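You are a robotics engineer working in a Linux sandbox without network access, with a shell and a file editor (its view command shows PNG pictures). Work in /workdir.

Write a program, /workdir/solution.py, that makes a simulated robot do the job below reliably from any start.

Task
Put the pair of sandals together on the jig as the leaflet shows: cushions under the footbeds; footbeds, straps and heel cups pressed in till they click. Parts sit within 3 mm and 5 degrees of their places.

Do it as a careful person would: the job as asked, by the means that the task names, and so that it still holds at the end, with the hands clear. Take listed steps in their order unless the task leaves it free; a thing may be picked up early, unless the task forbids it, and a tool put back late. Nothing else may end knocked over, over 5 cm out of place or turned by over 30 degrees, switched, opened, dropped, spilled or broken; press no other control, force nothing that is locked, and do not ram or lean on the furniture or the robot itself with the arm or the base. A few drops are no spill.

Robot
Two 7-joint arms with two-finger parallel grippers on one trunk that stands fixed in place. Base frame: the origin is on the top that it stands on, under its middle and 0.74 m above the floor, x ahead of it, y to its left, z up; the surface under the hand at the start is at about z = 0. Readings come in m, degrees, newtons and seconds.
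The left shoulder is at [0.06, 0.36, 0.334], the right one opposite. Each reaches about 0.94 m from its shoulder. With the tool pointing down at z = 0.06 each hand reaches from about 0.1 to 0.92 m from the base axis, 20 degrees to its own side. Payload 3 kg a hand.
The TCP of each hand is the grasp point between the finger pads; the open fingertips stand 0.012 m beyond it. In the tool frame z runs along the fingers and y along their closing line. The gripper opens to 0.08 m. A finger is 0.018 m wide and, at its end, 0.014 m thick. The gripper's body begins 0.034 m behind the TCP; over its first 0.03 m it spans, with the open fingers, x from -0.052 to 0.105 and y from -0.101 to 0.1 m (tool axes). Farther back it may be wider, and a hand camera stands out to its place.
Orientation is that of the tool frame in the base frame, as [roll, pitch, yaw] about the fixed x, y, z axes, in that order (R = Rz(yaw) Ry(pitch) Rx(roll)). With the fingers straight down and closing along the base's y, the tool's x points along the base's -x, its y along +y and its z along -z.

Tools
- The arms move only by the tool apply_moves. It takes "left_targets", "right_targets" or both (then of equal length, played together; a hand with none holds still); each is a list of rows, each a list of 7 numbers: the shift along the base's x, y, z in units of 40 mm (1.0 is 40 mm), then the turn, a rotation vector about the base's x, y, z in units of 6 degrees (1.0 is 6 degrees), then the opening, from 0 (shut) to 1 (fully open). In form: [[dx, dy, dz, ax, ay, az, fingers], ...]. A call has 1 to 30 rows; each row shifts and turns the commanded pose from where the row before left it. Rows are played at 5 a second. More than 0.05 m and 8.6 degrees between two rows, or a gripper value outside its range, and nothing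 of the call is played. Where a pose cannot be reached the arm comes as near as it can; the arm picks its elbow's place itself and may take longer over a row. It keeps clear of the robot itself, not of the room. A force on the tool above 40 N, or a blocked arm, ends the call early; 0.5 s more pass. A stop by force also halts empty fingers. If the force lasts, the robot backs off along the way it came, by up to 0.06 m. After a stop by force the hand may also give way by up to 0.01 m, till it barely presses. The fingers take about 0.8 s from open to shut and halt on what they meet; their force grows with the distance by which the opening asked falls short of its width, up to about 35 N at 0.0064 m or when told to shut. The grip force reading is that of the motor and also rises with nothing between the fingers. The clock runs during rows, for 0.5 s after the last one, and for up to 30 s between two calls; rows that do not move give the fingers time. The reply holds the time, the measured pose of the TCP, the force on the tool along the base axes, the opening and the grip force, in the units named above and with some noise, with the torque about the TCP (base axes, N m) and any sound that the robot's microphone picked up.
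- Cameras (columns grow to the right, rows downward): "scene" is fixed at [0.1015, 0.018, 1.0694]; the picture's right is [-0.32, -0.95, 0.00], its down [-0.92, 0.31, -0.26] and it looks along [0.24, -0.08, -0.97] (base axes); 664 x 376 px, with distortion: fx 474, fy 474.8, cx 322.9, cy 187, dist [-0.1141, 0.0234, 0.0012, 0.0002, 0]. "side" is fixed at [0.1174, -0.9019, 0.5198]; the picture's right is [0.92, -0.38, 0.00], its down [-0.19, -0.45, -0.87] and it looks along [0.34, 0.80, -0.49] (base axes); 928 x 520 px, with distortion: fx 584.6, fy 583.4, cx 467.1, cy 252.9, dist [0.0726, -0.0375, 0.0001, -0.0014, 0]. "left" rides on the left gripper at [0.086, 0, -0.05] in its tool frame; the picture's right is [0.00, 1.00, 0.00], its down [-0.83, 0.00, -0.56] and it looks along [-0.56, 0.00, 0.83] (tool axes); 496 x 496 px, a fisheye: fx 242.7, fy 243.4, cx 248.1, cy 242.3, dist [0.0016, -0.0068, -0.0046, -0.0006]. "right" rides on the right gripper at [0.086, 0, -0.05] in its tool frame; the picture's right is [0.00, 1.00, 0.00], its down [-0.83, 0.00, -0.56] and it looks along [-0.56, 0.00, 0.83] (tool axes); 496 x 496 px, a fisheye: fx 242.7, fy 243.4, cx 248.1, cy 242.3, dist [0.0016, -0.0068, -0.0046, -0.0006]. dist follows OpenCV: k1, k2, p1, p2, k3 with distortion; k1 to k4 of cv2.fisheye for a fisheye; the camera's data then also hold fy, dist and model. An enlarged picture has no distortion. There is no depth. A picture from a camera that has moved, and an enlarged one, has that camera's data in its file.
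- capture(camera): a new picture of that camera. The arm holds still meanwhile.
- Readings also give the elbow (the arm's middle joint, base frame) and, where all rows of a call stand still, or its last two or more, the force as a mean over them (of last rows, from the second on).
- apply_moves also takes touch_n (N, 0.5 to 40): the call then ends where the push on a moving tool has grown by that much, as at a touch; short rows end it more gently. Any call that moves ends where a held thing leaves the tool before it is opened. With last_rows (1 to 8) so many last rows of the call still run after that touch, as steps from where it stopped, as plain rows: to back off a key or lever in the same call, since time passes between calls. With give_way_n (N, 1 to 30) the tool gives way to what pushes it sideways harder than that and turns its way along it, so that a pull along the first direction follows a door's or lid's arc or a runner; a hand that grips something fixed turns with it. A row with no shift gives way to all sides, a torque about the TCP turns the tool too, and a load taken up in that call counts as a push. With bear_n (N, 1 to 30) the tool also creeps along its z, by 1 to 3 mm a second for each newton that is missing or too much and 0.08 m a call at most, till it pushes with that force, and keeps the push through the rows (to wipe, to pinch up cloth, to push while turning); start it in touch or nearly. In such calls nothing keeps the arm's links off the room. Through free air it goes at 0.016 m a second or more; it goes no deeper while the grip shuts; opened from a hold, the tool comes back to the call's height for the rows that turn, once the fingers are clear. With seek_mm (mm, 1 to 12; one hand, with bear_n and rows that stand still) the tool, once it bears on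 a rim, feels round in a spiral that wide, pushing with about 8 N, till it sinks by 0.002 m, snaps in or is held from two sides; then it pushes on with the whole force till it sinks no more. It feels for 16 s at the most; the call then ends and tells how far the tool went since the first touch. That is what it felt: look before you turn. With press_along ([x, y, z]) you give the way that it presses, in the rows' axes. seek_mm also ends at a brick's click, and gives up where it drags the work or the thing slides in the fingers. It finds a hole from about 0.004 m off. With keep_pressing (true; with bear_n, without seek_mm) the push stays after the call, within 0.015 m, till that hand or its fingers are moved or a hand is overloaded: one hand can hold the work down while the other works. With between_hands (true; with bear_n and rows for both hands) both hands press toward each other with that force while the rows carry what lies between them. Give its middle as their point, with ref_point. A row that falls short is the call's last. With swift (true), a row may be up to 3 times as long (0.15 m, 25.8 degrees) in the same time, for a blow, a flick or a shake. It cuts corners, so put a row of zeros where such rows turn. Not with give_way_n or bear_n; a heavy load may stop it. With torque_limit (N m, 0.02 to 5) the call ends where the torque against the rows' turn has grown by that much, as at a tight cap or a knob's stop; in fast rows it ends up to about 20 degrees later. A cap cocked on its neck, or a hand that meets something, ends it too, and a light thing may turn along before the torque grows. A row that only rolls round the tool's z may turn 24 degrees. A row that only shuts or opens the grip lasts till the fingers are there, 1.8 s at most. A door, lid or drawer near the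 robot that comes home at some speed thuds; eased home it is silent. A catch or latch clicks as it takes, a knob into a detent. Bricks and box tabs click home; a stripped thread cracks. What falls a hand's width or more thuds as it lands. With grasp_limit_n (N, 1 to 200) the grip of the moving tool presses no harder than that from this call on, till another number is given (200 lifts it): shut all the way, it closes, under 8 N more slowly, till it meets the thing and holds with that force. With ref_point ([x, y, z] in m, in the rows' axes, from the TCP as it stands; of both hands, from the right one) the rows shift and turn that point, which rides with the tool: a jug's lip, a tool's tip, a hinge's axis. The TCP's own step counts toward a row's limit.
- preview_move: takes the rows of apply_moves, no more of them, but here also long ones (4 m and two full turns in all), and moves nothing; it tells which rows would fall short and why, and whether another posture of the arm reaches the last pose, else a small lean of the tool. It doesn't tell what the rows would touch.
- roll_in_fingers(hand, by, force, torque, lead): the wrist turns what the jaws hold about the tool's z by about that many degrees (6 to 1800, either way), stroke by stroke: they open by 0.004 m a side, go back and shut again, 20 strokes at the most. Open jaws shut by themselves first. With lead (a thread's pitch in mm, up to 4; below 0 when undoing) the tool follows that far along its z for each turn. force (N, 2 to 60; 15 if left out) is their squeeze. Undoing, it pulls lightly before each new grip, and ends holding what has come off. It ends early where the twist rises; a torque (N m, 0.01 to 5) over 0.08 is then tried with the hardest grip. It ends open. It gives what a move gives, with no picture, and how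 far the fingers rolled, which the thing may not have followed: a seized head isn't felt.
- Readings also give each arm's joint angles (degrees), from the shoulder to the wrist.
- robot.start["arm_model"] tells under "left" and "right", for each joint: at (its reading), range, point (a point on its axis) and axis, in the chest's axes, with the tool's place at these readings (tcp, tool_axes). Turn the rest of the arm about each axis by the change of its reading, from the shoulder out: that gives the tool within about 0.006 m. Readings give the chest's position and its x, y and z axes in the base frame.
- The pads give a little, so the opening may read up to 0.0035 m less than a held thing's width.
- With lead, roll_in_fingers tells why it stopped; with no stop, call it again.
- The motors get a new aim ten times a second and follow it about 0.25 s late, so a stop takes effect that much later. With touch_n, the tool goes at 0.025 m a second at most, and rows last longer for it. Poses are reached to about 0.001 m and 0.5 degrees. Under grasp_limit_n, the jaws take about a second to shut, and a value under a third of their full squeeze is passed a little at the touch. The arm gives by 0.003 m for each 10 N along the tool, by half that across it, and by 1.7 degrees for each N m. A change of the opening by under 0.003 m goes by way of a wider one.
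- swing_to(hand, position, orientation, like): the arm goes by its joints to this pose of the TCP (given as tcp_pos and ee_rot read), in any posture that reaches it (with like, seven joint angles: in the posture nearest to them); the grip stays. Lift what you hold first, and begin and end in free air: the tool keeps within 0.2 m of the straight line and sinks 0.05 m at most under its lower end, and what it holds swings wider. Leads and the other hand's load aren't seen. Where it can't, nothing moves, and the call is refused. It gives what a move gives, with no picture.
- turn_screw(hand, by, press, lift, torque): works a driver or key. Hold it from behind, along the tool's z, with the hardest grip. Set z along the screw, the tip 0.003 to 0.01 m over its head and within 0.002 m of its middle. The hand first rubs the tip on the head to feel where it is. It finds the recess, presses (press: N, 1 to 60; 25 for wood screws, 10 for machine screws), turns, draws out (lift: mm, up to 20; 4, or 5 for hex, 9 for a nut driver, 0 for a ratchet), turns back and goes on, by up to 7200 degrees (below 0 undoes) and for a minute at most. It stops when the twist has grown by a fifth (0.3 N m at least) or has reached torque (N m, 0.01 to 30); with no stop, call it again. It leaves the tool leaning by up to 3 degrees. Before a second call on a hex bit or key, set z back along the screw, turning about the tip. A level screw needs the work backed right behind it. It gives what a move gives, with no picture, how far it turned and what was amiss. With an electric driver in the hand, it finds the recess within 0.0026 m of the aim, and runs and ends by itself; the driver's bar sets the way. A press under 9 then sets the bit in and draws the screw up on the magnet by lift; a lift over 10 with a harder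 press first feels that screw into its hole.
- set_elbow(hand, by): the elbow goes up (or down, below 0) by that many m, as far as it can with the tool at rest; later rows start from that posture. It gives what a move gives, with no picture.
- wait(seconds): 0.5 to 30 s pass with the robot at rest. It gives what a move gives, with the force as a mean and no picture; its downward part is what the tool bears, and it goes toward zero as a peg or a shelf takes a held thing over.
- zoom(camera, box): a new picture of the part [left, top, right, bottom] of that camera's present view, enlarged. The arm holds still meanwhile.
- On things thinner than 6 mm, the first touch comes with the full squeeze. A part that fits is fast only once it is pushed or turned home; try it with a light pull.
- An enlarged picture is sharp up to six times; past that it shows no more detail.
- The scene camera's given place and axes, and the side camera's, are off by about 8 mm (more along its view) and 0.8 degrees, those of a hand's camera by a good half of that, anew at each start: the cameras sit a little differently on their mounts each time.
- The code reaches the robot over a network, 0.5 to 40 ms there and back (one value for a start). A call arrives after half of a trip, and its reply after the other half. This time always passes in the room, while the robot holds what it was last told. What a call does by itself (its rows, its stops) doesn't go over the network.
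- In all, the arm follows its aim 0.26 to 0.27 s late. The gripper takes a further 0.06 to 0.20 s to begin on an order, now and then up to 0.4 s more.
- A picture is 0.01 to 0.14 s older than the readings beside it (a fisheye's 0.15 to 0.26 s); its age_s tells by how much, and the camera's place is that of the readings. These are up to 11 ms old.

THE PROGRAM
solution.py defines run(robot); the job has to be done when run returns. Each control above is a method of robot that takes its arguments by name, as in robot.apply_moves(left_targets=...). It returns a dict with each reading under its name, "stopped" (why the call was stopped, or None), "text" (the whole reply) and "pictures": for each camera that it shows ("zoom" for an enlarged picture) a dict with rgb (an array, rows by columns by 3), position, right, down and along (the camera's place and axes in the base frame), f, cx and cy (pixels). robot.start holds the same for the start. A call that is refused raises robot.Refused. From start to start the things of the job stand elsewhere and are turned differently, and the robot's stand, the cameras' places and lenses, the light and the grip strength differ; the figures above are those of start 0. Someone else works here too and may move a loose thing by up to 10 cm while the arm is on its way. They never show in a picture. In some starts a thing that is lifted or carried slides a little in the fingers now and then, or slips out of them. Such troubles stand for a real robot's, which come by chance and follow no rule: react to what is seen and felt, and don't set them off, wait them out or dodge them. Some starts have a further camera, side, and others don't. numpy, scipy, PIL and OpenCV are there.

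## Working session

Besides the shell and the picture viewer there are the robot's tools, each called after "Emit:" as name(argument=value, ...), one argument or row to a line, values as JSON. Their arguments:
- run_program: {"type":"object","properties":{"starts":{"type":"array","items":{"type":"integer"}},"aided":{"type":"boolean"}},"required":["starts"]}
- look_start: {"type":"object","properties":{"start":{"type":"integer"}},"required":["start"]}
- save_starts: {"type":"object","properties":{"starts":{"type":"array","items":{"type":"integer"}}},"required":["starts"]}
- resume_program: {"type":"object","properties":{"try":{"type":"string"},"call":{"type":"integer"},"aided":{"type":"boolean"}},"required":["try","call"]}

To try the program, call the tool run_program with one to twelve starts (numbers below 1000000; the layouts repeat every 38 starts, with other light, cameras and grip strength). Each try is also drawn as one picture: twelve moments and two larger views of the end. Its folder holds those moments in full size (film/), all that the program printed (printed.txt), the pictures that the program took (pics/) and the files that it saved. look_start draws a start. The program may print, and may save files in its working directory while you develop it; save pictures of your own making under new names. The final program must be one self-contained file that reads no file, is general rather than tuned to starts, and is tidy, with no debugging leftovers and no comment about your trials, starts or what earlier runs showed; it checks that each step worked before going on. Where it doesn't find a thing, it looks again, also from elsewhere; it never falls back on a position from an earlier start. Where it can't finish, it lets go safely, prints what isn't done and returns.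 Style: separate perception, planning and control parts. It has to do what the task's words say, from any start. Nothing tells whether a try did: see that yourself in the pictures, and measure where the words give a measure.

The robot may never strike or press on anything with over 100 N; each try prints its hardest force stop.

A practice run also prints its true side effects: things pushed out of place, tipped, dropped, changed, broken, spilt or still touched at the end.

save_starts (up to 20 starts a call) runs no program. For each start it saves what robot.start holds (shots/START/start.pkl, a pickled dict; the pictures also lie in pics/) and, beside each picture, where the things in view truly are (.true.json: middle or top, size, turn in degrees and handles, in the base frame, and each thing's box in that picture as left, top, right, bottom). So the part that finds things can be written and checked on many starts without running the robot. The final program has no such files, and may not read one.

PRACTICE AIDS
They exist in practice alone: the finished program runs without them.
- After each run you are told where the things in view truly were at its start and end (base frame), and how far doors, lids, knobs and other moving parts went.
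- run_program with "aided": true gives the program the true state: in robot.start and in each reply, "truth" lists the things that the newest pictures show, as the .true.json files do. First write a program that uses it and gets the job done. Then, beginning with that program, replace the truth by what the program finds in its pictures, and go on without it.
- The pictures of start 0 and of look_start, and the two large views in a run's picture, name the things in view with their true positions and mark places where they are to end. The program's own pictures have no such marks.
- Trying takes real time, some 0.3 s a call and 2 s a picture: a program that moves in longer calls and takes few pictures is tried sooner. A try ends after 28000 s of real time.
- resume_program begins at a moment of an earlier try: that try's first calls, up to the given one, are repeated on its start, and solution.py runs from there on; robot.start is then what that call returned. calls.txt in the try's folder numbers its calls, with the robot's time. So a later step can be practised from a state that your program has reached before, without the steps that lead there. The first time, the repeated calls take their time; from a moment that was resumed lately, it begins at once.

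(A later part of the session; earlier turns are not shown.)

```bash
cd /workdir/dev; cat src/60_control.py src/70_scout.py
```

```text
# ======================================================================================================================
# Control
# ======================================================================================================================


class Setback(Exception):
    """A step didn't go as planned."""


class Body:
    """The robot, its latest readings, the sounds that it has heard and whether it has felt a held thing go."""

    def __init__(self, robot):
        self.robot, self.readings, self.sounds = robot, robot.start, []
        self.rested, self.let_slip = True, False

    def ask(self, control, **arguments):
        try:
            reply = getattr(self.robot, control)(**arguments)
        except self.robot.Refused as refusal:
            raise Setback(f"the robot refused a call ({refusal})") from refusal
        self.sounds += [line for line in reply["text"].splitlines() if line.startswith("heard")]
        return reply

    def call(self, control, **arguments):
        """Runs a control that gives readings, and tells why it was stopped, if it was."""
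        self.readings = self.ask(control, **arguments)
        self.rested = control == "wait"
        self.let_slip |= "left the tool" in (self.readings["stopped"] or "")
        return self.readings["stopped"]

    def rest(self):
        """Lets the arms come to rest, so that a picture, which is a little older than the readings, agrees with them."""
        if not self.rested:
            self.call("wait", seconds=0.5)

    def heard(self, sound):
        return sum(line.count(sound) for line in self.sounds)


class Arm:
    """One arm with its gripper and its camera."""
    ROW_SHIFT, ROW_TURN = 40 * MM, 6 * DEG

    def __init__(self, body, hand):
        start = body.robot.start
        self.body, self.hand, self.eye = body, hand, Eye()
        self.chain = Chain(start["arm_model"][hand], start["chest position"])
        self.finder = View(start["pictures"][hand], self.eye, self.tool, self.opening)
        self.fingers = 1.0

    def reading(self, name):
        return self.body.readings[f"{self.hand}_{name}"]

    @property
    def tool(self):
        return frame(self.reading("tcp_pos"), Rotation.from_euler("xyz", self.reading("ee_rot"), degrees=True).as_matrix())

    @property
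    def posture(self):
        return np.radians(self.reading("joint angles")) * self.chain.signs

    @property
    def opening(self):
        return self.reading("opening")

    @property
    def touches(self):
        return length(self.reading("wrist_force")) > 4.5

    def rows(self, shift=np.zeros(3), spin=np.zeros(3), count=1):
        return [[*(shift / count / self.ROW_SHIFT).tolist(), *(spin / count / self.ROW_TURN).tolist(), self.fingers]] * count

    def play(self, rows, **options):
        return self.body.call("apply_moves", **{f"{self.hand}_targets": rows}, **options)

    def move(self, target, step=25 * MM, **options):
        """Goes straight to a pose, by so much a row."""
        shift, spin = difference(self.tool, target)
        count = int(max(length(shift) / step, length(spin) / self.ROW_TURN)) + 1
        return self.play(self.rows(shift, spin, min(count, 30)), **options)

    def sink(self, target):
        """Goes straight to a pose; where that is further down, slowly and only till the hand meets something."""
        if target[2, 3] > self.tool[2, 3]:
            self.move(target, 12 * MM)
        elif self.move(target, 5 * MM, touch_n=6) and self.tool[2, 3] > target[2, 3] + 2.5 * MM:
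            raise Setback("the hand met something on its way down")

    def plunge(self, entry, depth, force):
        """Goes to a pose in one row, which strays the least, and then slowly further down till it touches."""
        rows = self.rows(*difference(self.tool, entry)) + self.rows(-depth * Z, count=1 + int(depth / (1.5 * MM)))
        return self.play(rows, touch_n=force)

    def settle(self, target, tolerance):
        """Corrects what a move has left over, till the tool is within a tolerance of a pose or touches something."""
        for done in range(7):
            shift, spin = difference(self.tool, target)
            if self.touches or (length(shift * (1, 1, 0.4)) < tolerance and length(spin) < 0.5 * DEG):
                return
            if done > 2 and length(shift) > 4 * MM:
                raise Setback("the arm falls short of a pose")
            self.move(target, 12 * MM)

    def swing(self, posture, halvings=3):
        """Goes to a posture by the joints; where the robot refuses that, in halves."""
        tool = self.chain.tool(posture)
        angles = Rotation.from_matrix(tool[:3, :3]).as_euler("xyz", degrees=True)
        try:
            return self.body.call("swing_to", hand=self.hand, position=tool[:3, 3].tolist(), orientation=angles.tolist(),
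                                  like=np.degrees(posture * self.chain.signs).tolist())
        except Setback:
            if not halvings:
                raise
        return self.swing((self.posture + posture) / 2, halvings - 1) or self.swing(posture, halvings - 1)

    def grip(self, opening):
        if abs(opening / WIDEST - self.fingers) > 0.01:
            self.fingers = float(np.clip(opening / WIDEST, 0, 1))
            self.play(self.rows())

    def bear_down(self, force, rows, **options):
        return self.play(self.rows(count=rows), bear_n=force, press_along=[0, 0, -1], **options)

    def shows(self, points):
        self.finder.tool, self.finder.opening = self.tool, self.opening
        return self.finder.shows(points)

    def view(self, thing=None, margin=10 * MM):
        """A new picture, enlarged on a thing and a margin around it if one is given."""
        self.body.rest()
        box = np.r_[0, 0, self.finder.size]
        if thing is not None and self.shows(thing.sparse_skin).any():
            points = thing.sparse_skin[self.shows(thing.sparse_skin)]
            pixels = self.finder.project(np.concatenate([points + margin * way for way in (X, -X, Y, -Y, Z, -Z)]))
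            box = np.r_[np.maximum(pixels.min(0) - 6, 0), np.minimum(pixels.max(0) + 6, self.finder.size)]
        if length(box[2:] - box[:2]) > 400:
            picture = self.body.ask("capture", camera=self.hand)["pictures"][self.hand]
        else:
            picture = self.body.ask("zoom", camera=self.hand, box=box.astype(int).tolist())["pictures"]["zoom"]
        return View(picture, self.eye, self.tool, self.opening)


# What a hand holds: the part, the hold that it has on it, and the part's pose in the tool frame.
Load = namedtuple("Load", "part hold pose")


class Mover:
    """Moves one arm at a time along planned ways, with the other one parked, and keeps track of what it holds."""

    def __init__(self, robot, scene):
        self.body, self.scene = Body(robot), scene
        self.arms = {hand: Arm(self.body, hand) for hand in HANDS}
        self.chains = {hand: arm.chain for hand, arm in self.arms.items()}
        self.arm, self.load, self.random = self.arms[HANDS[0]], None, np.random.default_rng(0)

    def planner(self, *left_out):
        return Planner(self.chains, self.scene, *left_out)

    def take_turn(self, hand):
        if hand != self.arm.hand:
            self.park()
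            self.arm = self.arms[hand]

    def park(self):
        if travel(self.arm.posture, PARKED) > 0.3:
            self.go(PARKED[None], np.zeros(1))

    def go(self, postures, costs):
        """Swings to the best of some postures that there is a way to."""
        arm, other = self.arm, self.arms[other_hand(self.arm.hand)]
        held = [self.load.part] if self.load else []
        pilot = Pilot(arm.chain, Terrain(self.scene.points(*held)), other.chain, other.posture)
        skin = carry(self.load.pose, held[0].kind.shape.sparse_skin) if held else np.zeros((0, 3))
        costs, direct = costs + 0.25 * travel(postures, arm.posture), True
        for _ in range(4 if len(postures) else 0):
            end = postures[costs.argmin()]
            way = pilot.way(arm.posture, end, skin, self.random, direct)
            try:
                stopped = next(filter(None, map(arm.swing, way or ())), None)
            except Setback:
                way, stopped, direct = None, None, False
            self.check_load()
            if stopped:
                raise Setback(f"a swing ended early ({stopped})")
            if way:
                return
            costs = costs + 0.7 * (travel(postures, end) < 1)
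        if len(postures) and arm.tool[2, 3] < 0.2:
            outward = unit((arm.tool[:3, 3] - min(arm.chain.shoulder, other.chain.shoulder,
                                                  key=lambda shoulder: length(arm.tool[:3, 3] - shoulder))) * (1, 1, 0))
            arm.move(frame(0.005 * outward + 0.05 * Z) @ arm.tool, touch_n=5)
        raise Setback("there is no way to a pose")

    @contextmanager
    def descent(self):
        """Whatever happens within, the hand goes straight up again to the height that it has now."""
        height = self.arm.tool[2, 3]
        try:
            yield
        finally:
            if self.arm.tool[2, 3] < height - 3 * MM:
                self.arm.move(raised(self.arm.tool, height - self.arm.tool[2, 3]))
        self.check_load()

    def check_load(self):
        """Brings the held part's pose up to date, and notices if it has left the fingers."""
        if self.load:
            part, hold, pose = self.load
            part.pose = self.arm.tool @ pose
            if self.arm.opening < 0.5 * hold.width * MM - 2.5 * MM or self.body.let_slip:
                self.lose_load()

    def lose_load(self):
        part, self.load = self.load.part, None
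        self.scene.lose(part)
        raise Setback(f"the {part.kind.name} slipped out of the fingers")


# ======================================================================================================================
# The job
# ======================================================================================================================


def merit(match, edges=0.5):
    """How convincing a match is, or nothing where it doesn't show the part."""
    return match.edges + 0.5 * match.colour if match.edges > edges and match.colour > 0.55 and match.sight > 0.4 else 0


class Scout:
    """Takes the cameras around and keeps the scene up to date with what they show."""
    STRIPS = (-0.2, -0.4, 0.0, -0.6, 0.2, -0.8, 0.4, -1.0, 0.6, 0.8, 1.0)
    AROUND_JIG = 0.55

    def __init__(self, mover, scene):
        self.mover, self.scene = mover, scene
        self.outlooks = []

    def go_to_strip(self, y, width=0.28):
        hand = "left" if y > 0.05 else "right"
        self.mover.take_turn(hand)
        self.mover.arm.grip(WIDEST)
        self.mover.go(*self.mover.planner().station(hand, y))
        return np.array([0.36, y, 0]), (0.8, width)

    def go_to_outlook(self, point, distance, hands=HANDS):
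        """Brings a camera to bear on a point, from another side than the last times."""
        planner = self.mover.planner()
        for hand in sorted(hands, key=lambda name: name != self.mover.arm.hand):
            postures, costs = planner.outlook(hand, point, distance, self.outlooks[-4:])
            if len(postures):
                self.mover.take_turn(hand)
                self.mover.arm.grip(WIDEST)
                self.mover.go(postures, costs)
                self.outlooks.append(self.mover.arm.tool)
                return
        raise Setback("no camera can be brought to a place")

    def strips(self):
        """The strips of the table that are worth a look: all of them till the jig is found, then those around it."""
        for jig in self.scene.all_of(JIG):
            return sorted(y for y in self.STRIPS if abs(y - jig.middle[1]) < self.AROUND_JIG)
        return self.STRIPS

    def get_bearings(self):
        """Finds the jig, learns how the cameras sit, maps all that stands around and finds the parts."""
        taken, self.scene.obstacles = {}, back_wall(self.scene.obstacles)
        while ahead := [y for y in self.strips() if y not in taken]:
            area, arm = self.go_to_strip(ahead[0]), self.mover.arm
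            views = taken[ahead[0]] = [arm.view()]
            arm.eye.cast = colour_cast([first for first, *_ in taken.values() if first.eye is arm.eye])
            for shift in ((-0.04, 0, 0), (0.04, -0.04 * np.sign(ahead[0] - arm.chain.shoulder[1]), 0)):
                if self.scene.lacking(JIG):
                    self.discover(views[-1], [JIG], *area, loose=play(8, 8, 8, 0, 0, 8))
                arm.move(frame(shift) @ arm.tool)
                views.append(arm.view())
        if self.scene.lacking(JIG):
            raise Setback("the jig wasn't found")
        self.map_obstacles(taken.values())
        for hand in HANDS:
            self.calibrate(hand)
        self.map_obstacles(taken.values())
        self.survey(KINDS)

    def map_obstacles(self, groups):
        points = standing(np.concatenate([relief(views) for views in groups]))
        for chain in self.mover.chains.values():
            points = points[(length((points - chain.shoulder)[:, :2]) > 0.12) | (points[:, 2] < 0.06)]
        self.scene.obstacles = np.concatenate([points, back_wall(points)])
        self.scene.bare = np.concatenate([bare_table(views[0], points) for views in groups])
        for thing in self.scene.things:
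            self.account_for(thing)

    def account_for(self, thing):
        """Takes a thing's own points out of the obstacles."""
        scene, skin = self.scene, thing.skin
        near = cKDTree(skin[:, :2]).query(scene.obstacles[:, :2], distance_upper_bound=16 * MM)[0] < np.inf
        scene.obstacles = scene.obstacles[~near | (scene.obstacles[:, 2] > skin[:, 2].max() + 0.04)]
        scene.bare = np.concatenate([scene.bare, thinned(skin * (1, 1, 0), 4 * MM)])

    def calibrate(self, hand):
        """Learns how a camera sits on its hand, from pictures of the jig from several sides."""
        jig, arm, views = self.scene.all_of(JIG)[0], self.mover.arms[hand], []
        for distance in (0.3, 0.27, 0.36, 0.27, 0.3, 0.33, 0.24, 0.38, 0.3, 0.25):
            with suppress(Setback):
                self.go_to_outlook(jig.middle, distance, [hand])
                views.append(arm.view(jig))
                if not arm.eye.cast.any():
                    arm.eye.cast = colour_cast([arm.view()])
            if len(views) >= 5:
                arm.eye.correction = np.eye(4)
                match = align(views, jig, [], play(10, 10, 0.3, 0, 0, 3), 14 * MM, mount_play=play(6, 6, 6, 0.7, 0.7, 0.7))
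                if match.edges > 0.28:
                    jig.pose = match.pose
                    return
        raise Setback("the jig's pictures don't agree with each other")

    def survey(self, kinds):
        """Looks for parts from above and then, while some are missing, from aslant and from lower down."""
        def missing():
            return [kind for kind in kinds if self.scene.lacking(kind)]

        for width, y in product((0.28, 0.76), self.strips()):
            if wanted := kinds if width < 0.3 else missing():
                with suppress(Setback):
                    area = self.go_to_strip(y, width)
                    self.discover(self.mover.arm.view(), wanted, *area)
        points = lattice((0.12, 0.4, 0.62), self.strips(), [0])
        for point in points[np.argsort(np.abs(points[:, 1] - self.scene.all_of(JIG)[0].middle[1]))]:
            if missing():
                with suppress(Setback):
                    self.search_near(point, missing())

    def discover(self, view, kinds, middle, size, loose=play(5, 5, 0.5, 0, 0, 8)):
        """Searches an area of a picture for things that rest on the table, and checks each in an enlarged picture."""
        for kind in kinds:
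            tried = []
            for score, pose in Search(view, kind, middle, size).proposals(rests(kind)):
                guess = Thing(kind, pose)
                if score < 0.55 or len(tried) == 3 or any(length(guess.middle - place) < 0.03 for place in tried):
                    continue
                if self.stands_apart(guess):
                    tried.append(guess.middle)
                    self.examine(guess, loose)

    def stands_apart(self, thing):
        core = carry(thing.pose, thing.kind.shape.core)
        return (Terrain(self.scene.skins()).headroom(core, 2 * MM) < np.minimum(core[:, 2], -MM)).mean() < 0.2

    def examine(self, guess, loose):
        view = self.mover.arm.view(guess, 20 * MM)
        rivals = next((pair.values() for pair in (SOLES, FOOTBEDS) if guess.kind in pair.values()), [guess.kind])
        found = [Thing(kind, match.pose, merit(match) - 0.05 * (lean(match.pose) > 0.5)) for kind in rivals
                 for match in Search(view, kind, guess.middle).matches(self.scene.things, loose)
                 if merit(match, 0.62 if self.scene.is_cluttered(guess) else 0.5)]
        best = max(filter(self.stands_apart, found), key=lambda thing: thing.merit, default=None)
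        if best:
            best.pose[2, 3] *= best.kind is not JIG
            self.admit(best)

    def admit(self, thing):
        self.scene.add(thing)
        if thing in self.scene.things:
            self.account_for(thing)

    def search_near(self, point, kinds):
        """Looks around a point for missing parts, however they lie and on whatever."""
        self.go_to_outlook(point, 0.3)
        view, finds = self.mover.arm.view(), []
        self.glance(view, point)
        for kind in kinds:
            for place in strays(view, kind, self.scene, point):
                stances = attitudes(kind, place[2])
                closer = self.mover.arm.view(Thing(kind, frame(place * (1, 1, 0)) @ stances[0]), kind.shape.radius)
                search = Search(closer, kind, place, [min(0.08, 2 * kind.shape.radius)] * 2)
                finds += [Thing(kind, pose, score) for score, pose in search.proposals(stances, 1) if score > 0.5]
        for guess in sorted(finds, key=lambda thing: -thing.merit)[:len(kinds) + 1]:
            if self.scene.lacking(guess.kind):
                self.study(guess)

    def study(self, guess):
        """Looks at what may be a part from three sides, and takes it in if it is one."""
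        kind, views = guess.kind, []
        for _ in range(3):
            self.go_to_outlook(guess.middle, 0.18 + kind.shape.radius)
            views.append(self.mover.arm.view(guess, 30 * MM))
        matches = [match for match in free_matches(views, kind, guess.middle, self.scene.things)
                   if merit(match, 0.6) and self.is_possible(Thing(kind, match.pose))]
        if matches:
            best = max(matches, key=lambda match: merit(match) + 0.02 * match.pose[2, 2])
            if kind.turns == ROUND and best.pose[2, 2] < 0:
                best = best._replace(pose=best.pose @ frame(2 * kind.shape.middle, DOWN))
            for rest in rests(kind):
                tipped = np.cross(best.pose[:3, :3] @ rest[2, :3], Z)
                if best.pose[2, :3] @ rest[2, :3] > np.cos(13 * DEG):
                    middle = frame(carry(best.pose, kind.shape.middle))
                    level = Thing(kind, middle @ nudge([0, 0, 0, *tipped]) @ inverse(middle) @ best.pose)
                    match = align(views, level, self.scene.things, play(2, 2, 2, 0, 0, 3), 2 * MM)
                    best = match if match.edges > best.edges - 0.03 else best
            self.admit(Thing(kind, best.pose, merit(best)))

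    def is_possible(self, part):
        """Whether a part could lie so: on something, and neither in the table nor in a known thing."""
        core = carry(part.pose, part.kind.shape.core)
        within = np.any([thing.kind.shape.contains(carry(inverse(thing.pose), core)) for thing in self.scene.things], axis=0)
        hovering = Terrain(self.scene.points()).headroom(part.skin, 12 * MM).min()
        return within.mean() < 0.3 and part.skin[:, 2].min() > -4 * MM and hovering < 25 * MM

    def track(self, thing, loose=play(4, 4, 0.5, 0, 0, 6), reach=5 * MM):
        """Measures a thing anew in an enlarged picture; tells whether it was seen there."""
        match = align([self.mover.arm.view(thing)], thing, self.scene.others(thing), loose, reach)
        if match.edges < 0.42:
            return False
        self.scene.move(thing, match.pose)
        return True

    def glance(self, view, point):
        """Checks that the loose parts near a point still lie where they did, and looks for those that don't."""
        for part in self.scene.loose(*KINDS):
            if length(part.middle - point) < 0.25:
                match = align([view], part, self.scene.others(part), play(3, 3, 0, 0, 0, 4), 3 * MM)
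                if match.sight > 0.6 and match.edges < 0.35 and not self.track(part):
                    self.scene.lose(part)
                    self.discover(view, [part.kind], part.middle, (0.28, 0.28))

    def find_lost(self):
        """Searches around the places where parts were lost, from one side after the other."""
        for part in self.scene.lost[:]:
            self.scene.lost.remove(part)
            for _ in range(3):
                if self.scene.lacking(part.kind):
                    with suppress(Setback):
                        self.search_near(part.middle * (1, 1, 0), [part.kind])

    def measure_load(self):
        """Measures how the held part sits in the fingers, nearly as before unless it has clearly slid or swung.

        Tells whether it could be made out.
        """
        mover = self.mover
        mover.body.rest()
        mover.check_load()
        part, hold, _ = mover.load
        view, others = mover.arm.view(part), self.scene.others(part)
        pivot = frame(carry(part.pose, np.multiply(hold.point, MM)), view.tool[:3, :3])
        match = align([view], part, others, play(0.4, 0.3, 0.4, 0.4, 1.5, 1), MM, pivot)
        for down, swing, reach in [(0, 0, 3), (0, 0, 8), (5, 0, 3), *product((0, 5), range(-48, 49, 6), [5])]:
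            if match.edges < 0.6 or reach != 5:
                start = raised(pivot @ frame(rotation=turn(1, swing * DEG)) @ inverse(pivot) @ part.pose, -down * MM)
                slid = align([view], Thing(part.kind, start), others, play(3, 0.5, 3, 1, 7, 2), reach * MM, pivot)
                if slid.edges > match.edges + 0.07 and slid.sight > match.sight / 2:
                    match = slid
        if match.edges > 0.42:
            part.pose = match.pose
            mover.load = mover.load._replace(pose=inverse(view.tool) @ match.pose)
        elif mover.arm.opening < 1.5 * MM:
            mover.lose_load()
        return match.edges > 0.42

    def sits(self, part, views):
        """Whether pictures show a part flat in the seat where it is believed to be, rather than cocked on a rim."""
        seat, others, shape = part.pose, self.scene.others(part), part.kind.shape
        best = align(views, part, others, play(0.7, 0.7, 0.3, 0.3, 0.3, 0.5), 1.5 * MM)
        cocked = frame((4 * MM, 0, 5 * MM), turn(1, -part.kind.lead * MM / (1.7 * shape.radius)))
        rivals = [seat @ frame(rotation=way) @ cocked @ frame(rotation=way.T) for way in turn(2, np.arange(8) * 45 * DEG)]
        matches = [align(views, Thing(part.kind, pose), others, play(2, 2, 1, 3, 3, 2), 3 * MM) for pose in rivals]
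        best = max([best, *matches], key=lambda match: match.edges + 0.15 * (match is best))
        if best.edges < 0.42:
            self.scene.lose(part)
        part.pose = best.pose
        return best.edges >= 0.42 and is_at(part, seat)
```

```bash
cd /workdir/dev; cat src/00_base.py src/10_parts.py
```

```text
"""Puts a pair of sandals together on their jig, in the order of the leaflet.

The file has these parts: geometry, the models of the parts, perception (pictures to poses and obstacles),
planning (grasps, postures and ways), control (the robot's calls) and the job that ties them together.
Lengths are in metres, angles in radians and poses are 4 x 4 matrices in the base frame, unless said otherwise.
"""
from collections import namedtuple
from contextlib import contextmanager, suppress
from dataclasses import dataclass
from functools import cached_property, partial
from itertools import islice, product

import cv2
import numpy as np
from scipy.interpolate import CubicSpline
from scipy.ndimage import label
from scipy.sparse.csgraph import dijkstra
from scipy.spatial import cKDTree
from scipy.spatial.transform import Rotation

MM = 0.001
DEG = np.pi / 180
HANDS = ("left", "right")
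X, Y, Z = np.eye(3)

# ======================================================================================================================
# Geometry
# ======================================================================================================================


def turn(axis, angle):
    """Rotation matrices about the x (0), y (1) or z (2) axis, one for each angle."""
    angle = np.asarray(angle, float)
    i, j = (axis + 1) % 3, (axis + 2) % 3
    matrix = np.zeros(angle.shape + (3, 3))
    matrix[..., axis, axis] = 1
    matrix[..., i, i] = matrix[..., j, j] = np.cos(angle)
    matrix[..., j, i] = np.sin(angle)
    matrix[..., i, j] = -np.sin(angle)
    return matrix


def frame(position=(0, 0, 0), rotation=np.eye(3)):
    pose = np.eye(4)
    pose[:3, :3], pose[:3, 3] = rotation, position
    return pose


def inverse(pose):
    return frame(-pose[:3, :3].T @ pose[:3, 3], pose[:3, :3].T)


def carry(pose, points):
    """Points given in the frame of a pose, as seen from outside it."""
    return np.asarray(points) @ pose[:3, :3].T + pose[:3, 3]


def raised(pose, height):
    return frame((0, 0, height)) @ pose


def nudge(step):
    """The small motion that is given as a shift followed by a rotation vector."""
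    return frame(step[:3], Rotation.from_rotvec(step[3:]).as_matrix())


def difference(start, end):
    """The shift and the rotation vector, in base axes, that take one pose to another."""
    return end[:3, 3] - start[:3, 3], Rotation.from_matrix(end[:3, :3] @ start[:3, :3].T).as_rotvec()


def length(vectors):
    return np.linalg.norm(vectors, axis=-1)


def unit(vectors):
    return vectors / np.maximum(length(vectors), 1e-12)[..., None]


def dot(a, b):
    return np.einsum("...i,...i->...", a, b)


def lean(pose):
    """The angle between a pose's z axis and straight up."""
    return np.arccos(np.clip(pose[2, 2], -1, 1))


def lattice(*axes):
    return np.stack(np.meshgrid(*axes, indexing="ij"), -1).reshape(-1, len(axes))


def thinned(points, spacing):
    return points[np.unique(np.floor(points / spacing), axis=0, return_index=True)[1]]


def spread_out(points, spacing, count):
    """The first few points that keep a spacing from those before them."""
    chosen = []
    while len(points) and len(chosen) < count:
        chosen.append(points[0])
        points = points[length(points - points[0]) > spacing]
    return chosen


def crossing(starts, ends, low, high):
    """At which shares of their lengths lines enter and leave a box."""
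    a, b = (np.array([low, high])[:, None] - starts) / (ends - starts + 1e-12)
    return np.minimum(a, b).max(-1).clip(0, 1), np.maximum(a, b).min(-1).clip(0, 1)


def box_skin(low, high, spacing):
    points = lattice(*[np.linspace(a, b, int((b - a) / spacing) + 2) for a, b in zip(low, high)])
    return points[(np.isclose(points, low) | np.isclose(points, high)).any(1)]


# ======================================================================================================================
# Model of the hand, in the tool frame
# ======================================================================================================================

DOWN = np.diag([-1.0, 1.0, -1.0])
WIDEST = 80 * MM
CAMERA_MOUNT = frame((0.0863, 0, -0.0508), turn(2, 90 * DEG) @ turn(0, -34.2 * DEG))
PALM_BOXES = MM * np.array([
    [(-21, -101, -50), (21, 101, -34)],
    [(-31, -103, -108), (31, 103, -50)],
    [(-53, -19, -82), (-30, 19, -44)],
    [(74, -20, -84), (98, 20, -47)],
    [(98, -20, -84), (109, 20, -57)],
    [(30, -14, -115), (80, 14, -62)],
    [(-47, -90, -160), (47, 47, -108)],
])
FINGER_BOXES = MM * np.array([
    [(-9, 0, -5), (9, 15, 12.5)],
    [(-10, 1, -14), (10, 21, -5)],
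    [(-11, 2, -34), (11, 27, -14)],
])
PALM_SKIN = np.concatenate([box_skin(low, high, 8 * MM) for low, high in PALM_BOXES])
FINGER_SKIN = np.concatenate([box_skin(low, high, 3.5 * MM) for low, high in FINGER_BOXES])


def finger_skin(opening):
    one = FINGER_SKIN + (0, opening / 2, 0)
    return np.concatenate([one, one * (1, -1, 1)])


def hand_boxes(opening):
    one = FINGER_BOXES + (0, opening / 2, 0)
    return np.concatenate([PALM_BOXES, one, np.sort(one * (1, -1, 1), axis=1)])


# ======================================================================================================================
# Models of the parts, in mm: x points to the toes and z up from the surface that a part stands on
# ======================================================================================================================

RIGHT_SOLE = [
    (-96.9, 0), (-92.6, -15.9), (-80.4, -27.1), (-64.5, -31.9), (-47.8, -32.2), (-31.1, -31.1), (-14.4, -31.7),
    (2.1, -34.5), (18.5, -37.7), (35.1, -39.8), (51.8, -39.1), (67.6, -34.1), (80.9, -24), (91, -10.7), (96.8, 4.8),
    (94.3, 21.1), (83.3, 33.4), (67.6, 38.9), (50.9, 40.1), (34.2, 39.4), (17.6, 37.7), (1.2, 34.3), (-14.8, 29.7),
    (-23, 28.6), (-31.3, 29.5), (-47.7, 32.5), (-64.4, 32.1), (-80.2, 27), (-92.5, 15.9)]
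RIGHT_FOOTBED = [
    (-86.6, 0), (-83.6, -10.7), (-75.1, -18), (-64.4, -21.2), (-53.2, -22.5), (-41.9, -22.3), (-30.7, -21.6),
    (-19.4, -21.8), (-8.2, -22.9), (3, -23.6), (8.7, -23.8), (14, -25.6), (19, -28), (24.5, -29.1), (35.7, -30.3),
    (47, -30.1), (58, -27.7), (67.8, -22.3), (76, -14.5), (82.5, -5.4), (86.6, 5.1), (85.6, 16.2), (78.8, 24.9),
    (68.4, 29.2), (57.3, 30.8), (46, 30.8), (34.8, 30.3), (23.6, 29.3), (18.1, 27.9), (13.2, 25.2), (7.8, 23.8),
    (2.1, 23.7), (-8.8, 21.5), (-19.9, 19.4), (-31.1, 20.1), (-42.2, 22.3), (-53.4, 23), (-64.6, 21.5), (-75.2, 17.9),
    (-83.7, 10.7)]
STUDS = (-20, 73)
POCKETS = ((-58, 14.7), (40, 18.7))
SIDE_SLOTS = ((42, 34, 17.4), (0, 26.5, 17.4), (-40, 25.5, 17.4), (-69, 24.5, 11.4))
RIGHT_PINS = ((-91, -25.5), (-91, 25.5), (75.1, -35.3), (89.7, 34.6))
JIG_TOP, SOLE_TOP, TAB_DEPTH = 21, 20, 11.5
SOLE_AHEAD, SOLE_ASIDE = 8, 56
SIDES = {"left": -1, "right": 1}
TINTED, PLAIN, DRAWN = range(3)
ROUND = 12


def smooth_outline(points, side):
    """A closed curve through the points of a right part's outline, mirrored for a left one."""
    points = np.array(points + points[:1])
    run = np.r_[0, np.cumsum(length(np.diff(points, axis=0)))]
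    curve = CubicSpline(run, points, bc_type="periodic")(np.linspace(0, run[-1], 170, endpoint=False))
    return (curve * (1, side))[::side]


def arc(x, y, half_width, half_height, angles):
    return np.c_[x + half_width * np.cos(angles), y + half_height * np.sin(angles)]


def circle(x, y, radius):
    return arc(x, y, radius, radius, np.linspace(0, 2 * np.pi, int(14 + 2.5 * radius), endpoint=False))


def rectangle(x, y, width, height):
    return (x, y) + np.array([(-1, -1), (1, -1), (1, 1), (-1, 1)]) * (width / 2, height / 2)


class Shape:
    """A body made of prisms: samples of its edges, points on its skin and the space that it fills.

    An edge sample holds a point, the edge's direction, the normals of the two faces that meet there and a style:
    TINTED where the body has its own colour, PLAIN where it has not, DRAWN for a dark line on a face.
    """
    PIXELS_PER_MM = 4

    def __init__(self, spacing=2.5):
        self.spacing = spacing
        self.edges, self.styles = np.zeros((0, 4, 3)), np.zeros(0, int)
        self.faces, self.prisms, self.pockets = [], [], []

    def _walk(self, outline):
        """Points along an anticlockwise outline, with its direction and outward normal there."""
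        corners = np.c_[outline, np.zeros(len(outline))]
        sides = np.roll(corners, -1, 0) - corners
        counts = np.maximum(1, np.round(length(sides) / self.spacing)).astype(int)
        shares = np.concatenate([(np.arange(count) + 0.5) / count for count in counts])[:, None]
        along = unit(sides).repeat(counts, 0)
        return corners.repeat(counts, 0) + shares * sides.repeat(counts, 0), along, np.cross(along, (0, 0, 1))

    def _add_edges(self, points, along, normal_a, normal_b, style, order=(0, 1, 2)):
        samples = np.stack(np.broadcast_arrays(points * MM, along, normal_a, normal_b), 1)
        self.edges = np.concatenate([self.edges, samples[..., order]])
        self.styles = np.r_[self.styles, [style] * len(samples)]

    def prism(self, outline, low, high, style=TINTED, order=(0, 1, 2), ends=(-1, 1), sides=True):
        """Adds an outline drawn out from low to high, which may depend on the place; order names the body's axes."""
        roof = high if callable(high) else lambda places: np.full(len(places), high)
        points, along, outward = self._walk(outline)
        if -1 in ends:
            self._add_edges(points + low * Z, along, -Z, outward, style, order)
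        if 1 in ends:
            rising = unit(along + np.outer(roof(points + along) - roof(points), Z))
            self._add_edges(points + np.outer(roof(points), Z), rising, np.cross(outward, rising), outward, style, order)
        normals = np.cross(unit(np.c_[np.roll(outline, -1, 0) - outline, np.zeros(len(outline))]), Z)
        for index, (x, y, top) in enumerate(np.c_[outline, roof(outline)] if sides else ()):
            column = lattice([x], [y], np.arange(low + self.spacing / 2, top - 0.5, self.spacing))
            self._add_edges(column, Z, normals[index - 1], normals[index], style, order)
        corner = outline.min(0) - 1
        pixels = np.round((outline - corner) * self.PIXELS_PER_MM).astype(np.int32)
        mask = cv2.fillPoly(np.zeros(pixels.max(0) + 2, np.uint8), [np.flip(pixels, 1).copy()], 1) > 0
        self.prisms.append((mask, corner, low, roof, np.argsort(order)))
        inside = corner + 3 * np.argwhere(mask[::3 * self.PIXELS_PER_MM, ::3 * self.PIXELS_PER_MM])
        for height in (np.full(len(inside), low), roof(inside)):
            self.faces.append(np.c_[inside, height][:, order] * MM)
        return self

    def chamfer(self, outline, height, up, size):
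        points, along, outward = self._walk(outline)
        self._add_edges(points + height * Z - size * up, along, outward, unit(outward + up), TINTED)
        self._add_edges(points + height * Z - size * outward, along, up, unit(outward + up), TINTED)

    def hole(self, outline, height):
        points, along, outward = self._walk(outline)
        self._add_edges(points + (0, 0, height), along, (0, 0, 1), -outward, PLAIN)

    def pocket(self, x, radius, floor, height):
        self.hole(circle(x, 0, radius), height)
        self.pockets.append(MM * np.array([x, radius, floor]))
        for face in self.faces:
            inside = length(face[:, :2] - (x * MM, 0)) < radius * MM
            face[inside, 2] = np.minimum(face[inside, 2], floor * MM)

    def line(self, outline, height):
        points, along, _ = self._walk(outline)
        self._add_edges(points + (0, 0, height), along, (0, 0, 1), (0, 0, 1), DRAWN)

    @cached_property
    def skin(self):
        return np.concatenate([self.edges[:, 0]] + self.faces)

    @cached_property
    def sparse_skin(self):
        return thinned(self.skin, 3 * self.spacing * MM)

    @cached_property
    def core(self):
        """Points just inside the body where it has its own colour."""
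        points, _, normal_a, normal_b = self.edges[self.styles == TINTED].transpose(1, 0, 2)
        return thinned(points - 0.7 * self.spacing * MM * unit(normal_a + normal_b), 2 * self.spacing * MM)

    @cached_property
    def bounds(self):
        return np.array([self.skin.min(0), self.skin.max(0)])

    @cached_property
    def middle(self):
        return self.bounds.mean(0)

    @cached_property
    def centroid(self):
        points = lattice(*[np.arange(low + MM / 2, high, 1.5 * MM) for low, high in self.bounds.T])
        return points[self.contains(points)].mean(0)

    @cached_property
    def radius(self):
        return length(self.skin - self.middle).max()

    def contains(self, points):
        near = ((points > self.bounds[0]) & (points < self.bounds[1])).all(-1)
        for x, radius, floor in self.pockets:
            near &= (length(points[..., :2] - (x, 0)) > radius) | (points[..., 2] < floor)
        inside = np.zeros(near.sum(), bool)
        for mask, corner, low, roof, order in self.prisms:
            local = points[near][:, order] / MM
            i, j = np.clip(np.round((local[:, :2] - corner) * self.PIXELS_PER_MM), 0, np.subtract(mask.shape, 1)).T
            between = (local[:, 2] > low) & (local[:, 2] < roof(local))
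            inside |= mask[i.astype(int), j.astype(int)] & between
        near[near] = inside
        return near


def jig_shape():
    shape = Shape(4).prism(rectangle(0, 0, 236, 220), 0, JIG_TOP - 1)
    for side in SIDES.values():
        origin = np.array([SOLE_AHEAD, -side * SOLE_ASIDE])
        shape.line(origin + smooth_outline(RIGHT_SOLE, side), JIG_TOP - 0.4)
        for x, y in origin + np.multiply(RIGHT_PINS, (1, side)):
            shape.prism(circle(x, y, 2.7)[::2], JIG_TOP, JIG_TOP + 10.3, PLAIN, ends=(1,), sides=False)
    return shape


def sole_shape(side):
    shape = Shape(3).prism(smooth_outline(RIGHT_SOLE, side), 0, SOLE_TOP)
    for x in STUDS:
        shape.prism(circle(x, 0, 2.8)[::2], SOLE_TOP, SOLE_TOP + 8, PLAIN, ends=(1,), sides=False)
    for x, radius in POCKETS:
        shape.pocket(x, radius, SOLE_TOP - 9, SOLE_TOP)
    for (x, y, size), sign in product(SIDE_SLOTS, (1, -1)):
        shape.hole(rectangle(x, sign * y, size, 4.4), SOLE_TOP)
    shape.hole(rectangle(-90.5, 0, 4.4, 15.4), SOLE_TOP)
    return shape


def footbed_shape(side):
    shape = Shape(3).prism(smooth_outline(RIGHT_FOOTBED, side), 0, 8)
    for x in STUDS:
        shape.hole(circle(x, 0, 4.8), 8)
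    return shape


def strap_shape(span, height):
    half, angles = span / 2, np.linspace(0, np.pi, 33)
    outer, inner = arc(0, 24, half, height - 24, angles), arc(0, 24, half - 3, height - 27, angles[::-1])
    band = np.vstack([outer, (-half, 13), (3 - half, 13), inner, (half - 3, 13), (half, 13)])
    shape = Shape().prism(band, -8, 8, order=(2, 0, 1))
    for sign in (1, -1):
        shape.prism(rectangle(sign * (half - 1.5), 6.5, 3, 13), -8, 8, PLAIN, order=(2, 0, 1))
    return shape


def cup_rim(places):
    x, y = places[:, 0] + 6, places[:, 1]
    return 38.9 - 0.59 * x / np.where(x < 0, np.hypot(x / 21.5, y / 24.5), 1)


def cup_shape():
    angles = np.linspace(np.pi / 2, 3 * np.pi / 2, 29)
    outer, inner = arc(-6, 0, 23, 26, angles), arc(-6, 0, 20, 23, angles[::-1])
    shape = Shape().prism(np.vstack([(0, 26), outer, (0, -26), (0, -23), inner, (0, 23)]), 12.2, cup_rim)
    for tab in (rectangle(-6, 24.2, 10, 3), rectangle(-6, -24.2, 10, 3), rectangle(-27.5, 0, 3, 14)):
        shape.prism(tab, 0, 13, PLAIN, ends=(-1,))
    return shape


# A hold: the point between the pads, the line along which they close, the part's width there, how far above that point
# the tool should be, how awkward the hold is, and how much wider the fingers have to open where they come in askew.
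# From a cost of FLIMSY on it is good for carrying only.
Hold = namedtuple("Hold", "point axis width rise cost gape", defaults=[0])
FLIMSY = 6
# A colour: log(red / green), log(blue / green) and the log of the brightness beside the table's, each with its spread.
Colour = namedtuple("Colour", "mean spread")
TABLE = Colour((0.08, -0.23, 0), (0.045, 0.08, 0.6))
NAVY = Colour((-0.11, 0.24, -1.05), (0.09, 0.14, 0.6))


@dataclass(eq=False)
class Kind:
    """A kind of part, with its lengths in mm."""
    name: str
    shape: Shape
    colour: Colour
    holds: list = ()
    seat: tuple = ()        # its place on the jig or the sole
    lead: float = 0         # how far it sinks into that place
    turns: int = 1          # in how many turns about z it looks the same, or ROUND
    undersides: list = ()   # the directions that may point down when it has tipped over
    drop: float = 0         # how far above its place the fingers have to let go
    clicks: bool = False    # whether it latches there


def sole_kind(name, side):
    holds = [Hold((-22, -1.2 * side, 12), Y, 61, 4, 0), Hold((-56, 0, 12), Y, 65, 4, 1.5),
             Hold((40, 28, 17), Y, 23.5, 8, 4), Hold((40, -28, 17), Y, 23.5, 8, 4)]
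    colour = Colour((0.04, -0.1, 0.2), (0.045, 0.055, 0.35))
    return Kind(name + " sole", sole_shape(side), colour, holds, (SOLE_AHEAD, -side * SOLE_ASIDE, JIG_TOP), 11)


def footbed_kind(name, side):
    holds = [Hold((-21, -1.1 * side, 5), Y, 42, 9, 0), Hold((42, 0, 5), Y, 61, 9, 2), Hold((-50, 0, 5), Y, 45.5, 9, 2.5)]
    colour = Colour((-0.09, 0.14, -0.65), (0.07, 0.09, 0.5))
    return Kind(name + " footbed", footbed_shape(side), colour, holds, (0, 0, SOLE_TOP), 8, clicks=True)


def cushion_kind(name, x, diameter, colour):
    outline = circle(0, 0, diameter / 2)
    shape = Shape(1.5).prism(outline, 0, 9, ends=(), sides=False)
    shape.chamfer(outline, 0, -Z, 1)
    shape.chamfer(outline, 9, Z, 1)
    holds = [Hold((0, 0, 6.5), Y, diameter, 9.5, 0), Hold((0, 0, 4.5), Y, diameter, 4, FLIMSY)]
    return Kind(name, shape, colour, holds, (x, 0, SOLE_TOP - 9), 9, ROUND, drop=7)


def strap_kind(name, x, span, height, colour):
    half, bow = span / 2, height - 24
    high = np.arctan(0.4 * bow / half)
    holds = [Hold((0, 0, 18 + height / 8), Y, span, 4.5, 0), Hold((0, 0, 21 + height / 7), Y, span, 4, 2),
             Hold((0, 0, height - 3), X, 16, 4, 4), Hold((0, 0, 24 + bow * np.sin(high)), Y, span * np.cos(high), 11, 4.5)]
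    for across, up in arc(0, 0, 1, 1, np.linspace(0, np.pi, 7)):
        point = (0, (half - 1.5) * across, 24 + (bow - 1.5) * up)
        holds += [Hold(point, X, 16, 2, FLIMSY), Hold(point, unit(across / half * Y + up / bow * Z), 4, 4, FLIMSY + 1)]
    seat = (x, 0, SOLE_TOP - TAB_DEPTH)
    return Kind(name, strap_shape(span, height), colour, holds, seat, TAB_DEPTH, 2, [X, -X], clicks=True)


def cup_kind():
    holds = [Hold((-6, 0, 29), Y, 52, 8, 0), Hold((-27, 0, 42), X, 4.5, 3, 3), Hold((-6, 0, 21), Y, 52, 5, FLIMSY)]
    for ahead, across in arc(0, 0, 1, 1, np.linspace(90, 270, 7) * DEG):
        place, axis = np.array([[21.5 * ahead - 6, 24.5 * across]]), ahead * X + across * Y
        holds += [Hold((*place[0], z), axis, 4, 4, FLIMSY + 1) for z in (20, cup_rim(place)[0] - 8)]
    return Kind("heel cup", cup_shape(), NAVY, holds, (-63, 0, SOLE_TOP - TAB_DEPTH), TAB_DEPTH, 1, [X, -X], clicks=True)


JIG = Kind("jig", jig_shape(), Colour((0.22, -0.39, -0.1), (0.05, 0.09, 0.5)))
SOLES = {side: sole_kind(name, side) for name, side in SIDES.items()}
FOOTBEDS = {side: footbed_kind(name, side) for name, side in SIDES.items()}
CUSHIONS = [cushion_kind("heel cushion", -58, 28, Colour((0.83, -0.3, -0.6), (0.24, 0.13, 0.6))),
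            cushion_kind("ball cushion", 40, 36, Colour((0.45, -0.88, -0.35), (0.12, 0.24, 0.6)))]
STRAPS = [strap_kind("toe strap", 42, 71, 44, NAVY),
          strap_kind("instep strap", 0, 56, 55.5, Colour((-0.6, -0.03, -0.6), (0.28, 0.09, 0.6))),
          strap_kind("ankle strap", -40, 54, 64.5, Colour((-0.01, -0.03, -0.33), (0.045, 0.07, 0.35)))]
CUP = cup_kind()
KINDS = [*SOLES.values(), *FOOTBEDS.values(), *CUSHIONS, *STRAPS, CUP]
# The leaflet's steps: each is a kind of part and the side of the sandal that gets it.
STEPS = ([(SOLES[side], side) for side in SIDES.values()]
         + [(kind, side) for side in SIDES.values() for kind in CUSHIONS]
         + [(FOOTBEDS[side], side) for side in SIDES.values()]
         + list(product(STRAPS + [CUP], SIDES.values())))


def resting(kind, rotation):
    """The pose in which a part, turned so, touches the table with its middle over the origin."""
    middle, foot = rotation @ kind.shape.middle, (kind.shape.skin @ rotation[2]).min()
    return frame((-middle[0], -middle[1], -foot), rotation)


def rests(kind):
    """The usual poses of a kind of part on the table, the upright one first."""
    return [resting(kind, turn(1, np.arctan2(down[0], -down[2]))) for down in [-Z, *kind.undersides]]


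def attitudes(kind, height):
    """Poses of a kind of part, with its middle at a height, tipped in all ways that look different."""
    rotations = [turn(1, tilt) @ turn(2, bearing)
                 for tilt in np.arange(0, 91 if kind.turns == ROUND else 181, 18) * DEG
                 for bearing in np.linspace(0, 2 * np.pi / kind.turns, int(19.9 * abs(np.sin(tilt)) / kind.turns) + 1, False)]
    return [frame(height * Z - rotation @ kind.shape.middle, rotation) for rotation in rotations]


def twins(kind, pose):
    """The poses in which a part looks just as in this one."""
    return [pose @ frame(rotation=turn(2, 2 * np.pi * index / kind.turns)) for index in range(kind.turns)]


def deviation(kind, pose, place):
    """How far a part is from a place, and by what angle it is turned from it."""
    shift = length(carry(pose, kind.shape.middle) - carry(place, kind.shape.middle))
    if kind.turns == ROUND:
        return shift, np.arcsin(min(1, length(np.cross(pose[:3, 2], place[:3, 2]))))
    return shift, min(length(difference(twin, place)[1]) for twin in twins(kind, pose))


class Thing:
    """A part or the jig, where it is believed to be. A part that sits in its place has a base: the jig or a sole."""

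    def __init__(self, kind, pose, merit=0):
        self.kind, self.pose, self.merit, self.base = kind, pose, merit, None

    @property
    def middle(self):
        return carry(self.pose, self.kind.shape.middle)

    @property
    def skin(self):
        return carry(self.pose, self.kind.shape.skin)

    @property
    def sparse_skin(self):
        return carry(self.pose, self.kind.shape.sparse_skin)


class Scene:
    """What is known of the table."""

    def __init__(self):
        self.things = []                    # the jig and the parts
        self.lost = []                      # parts that have to be looked for, where they were last
        self.obstacles = np.zeros((0, 3))   # points on all else
        self.bare = np.zeros((0, 3))        # points of the table on which nothing else stands

    def others(self, *things):
        return [thing for thing in self.things if thing not in things]

    def all_of(self, kind):
        return [thing for thing in self.things if thing.kind is kind]

    def loose(self, *kinds):
        return [thing for kind in kinds for thing in self.all_of(kind) if thing.base is None]

    def lacking(self, kind):
        return max(1, sum(wanted is kind for wanted, _ in STEPS)) - len(self.all_of(kind))

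    def add(self, thing):
        """Takes a thing in; where there are too many of its kind then, the least convincing one goes."""
        self.things.append(thing)
        if self.lacking(thing.kind) < 0:
            self.things.remove(min(self.loose(thing.kind), key=lambda other: other.merit))

    def lose(self, part):
        self.things = self.others(part)
        self.lost.append(part)

    def base_for(self, kind, side):
        return self.all_of(JIG if kind is SOLES[side] else SOLES[side])[0]

    def move(self, thing, pose):
        """Gives a thing a new pose; what sits on it goes along."""
        for rider in self.things:
            if rider.base is thing:
                self.move(rider, pose @ inverse(thing.pose) @ rider.pose)
        thing.pose = pose

    def is_cluttered(self, thing):
        """Whether the table is known and hardly any of it is bare around a thing."""
        ring = thing.middle * (1, 1, 0) + turn(2, np.arange(0, 360, 15) * DEG) @ X * (thing.kind.shape.radius + 0.02)
        return len(self.bare) > 0 and (cKDTree(self.bare).query(ring)[0] < 8 * MM).mean() < 0.3

    def skins(self, *left_out):
        return np.concatenate([np.zeros((0, 3))] + [thing.skin for thing in self.others(*left_out)])

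    def points(self, *left_out):
        return np.concatenate([self.obstacles, self.skins(*left_out)])


def seat_on(base, kind):
    return base.pose @ frame(np.multiply(kind.seat, MM))


def is_at(part, seat):
    """Whether a part is as near to a seat as it can only be when it sits in it."""
    shift, angle = deviation(part.kind, part.pose, seat)
    return max(shift, angle * part.kind.shape.radius) < 3.5 * MM
```

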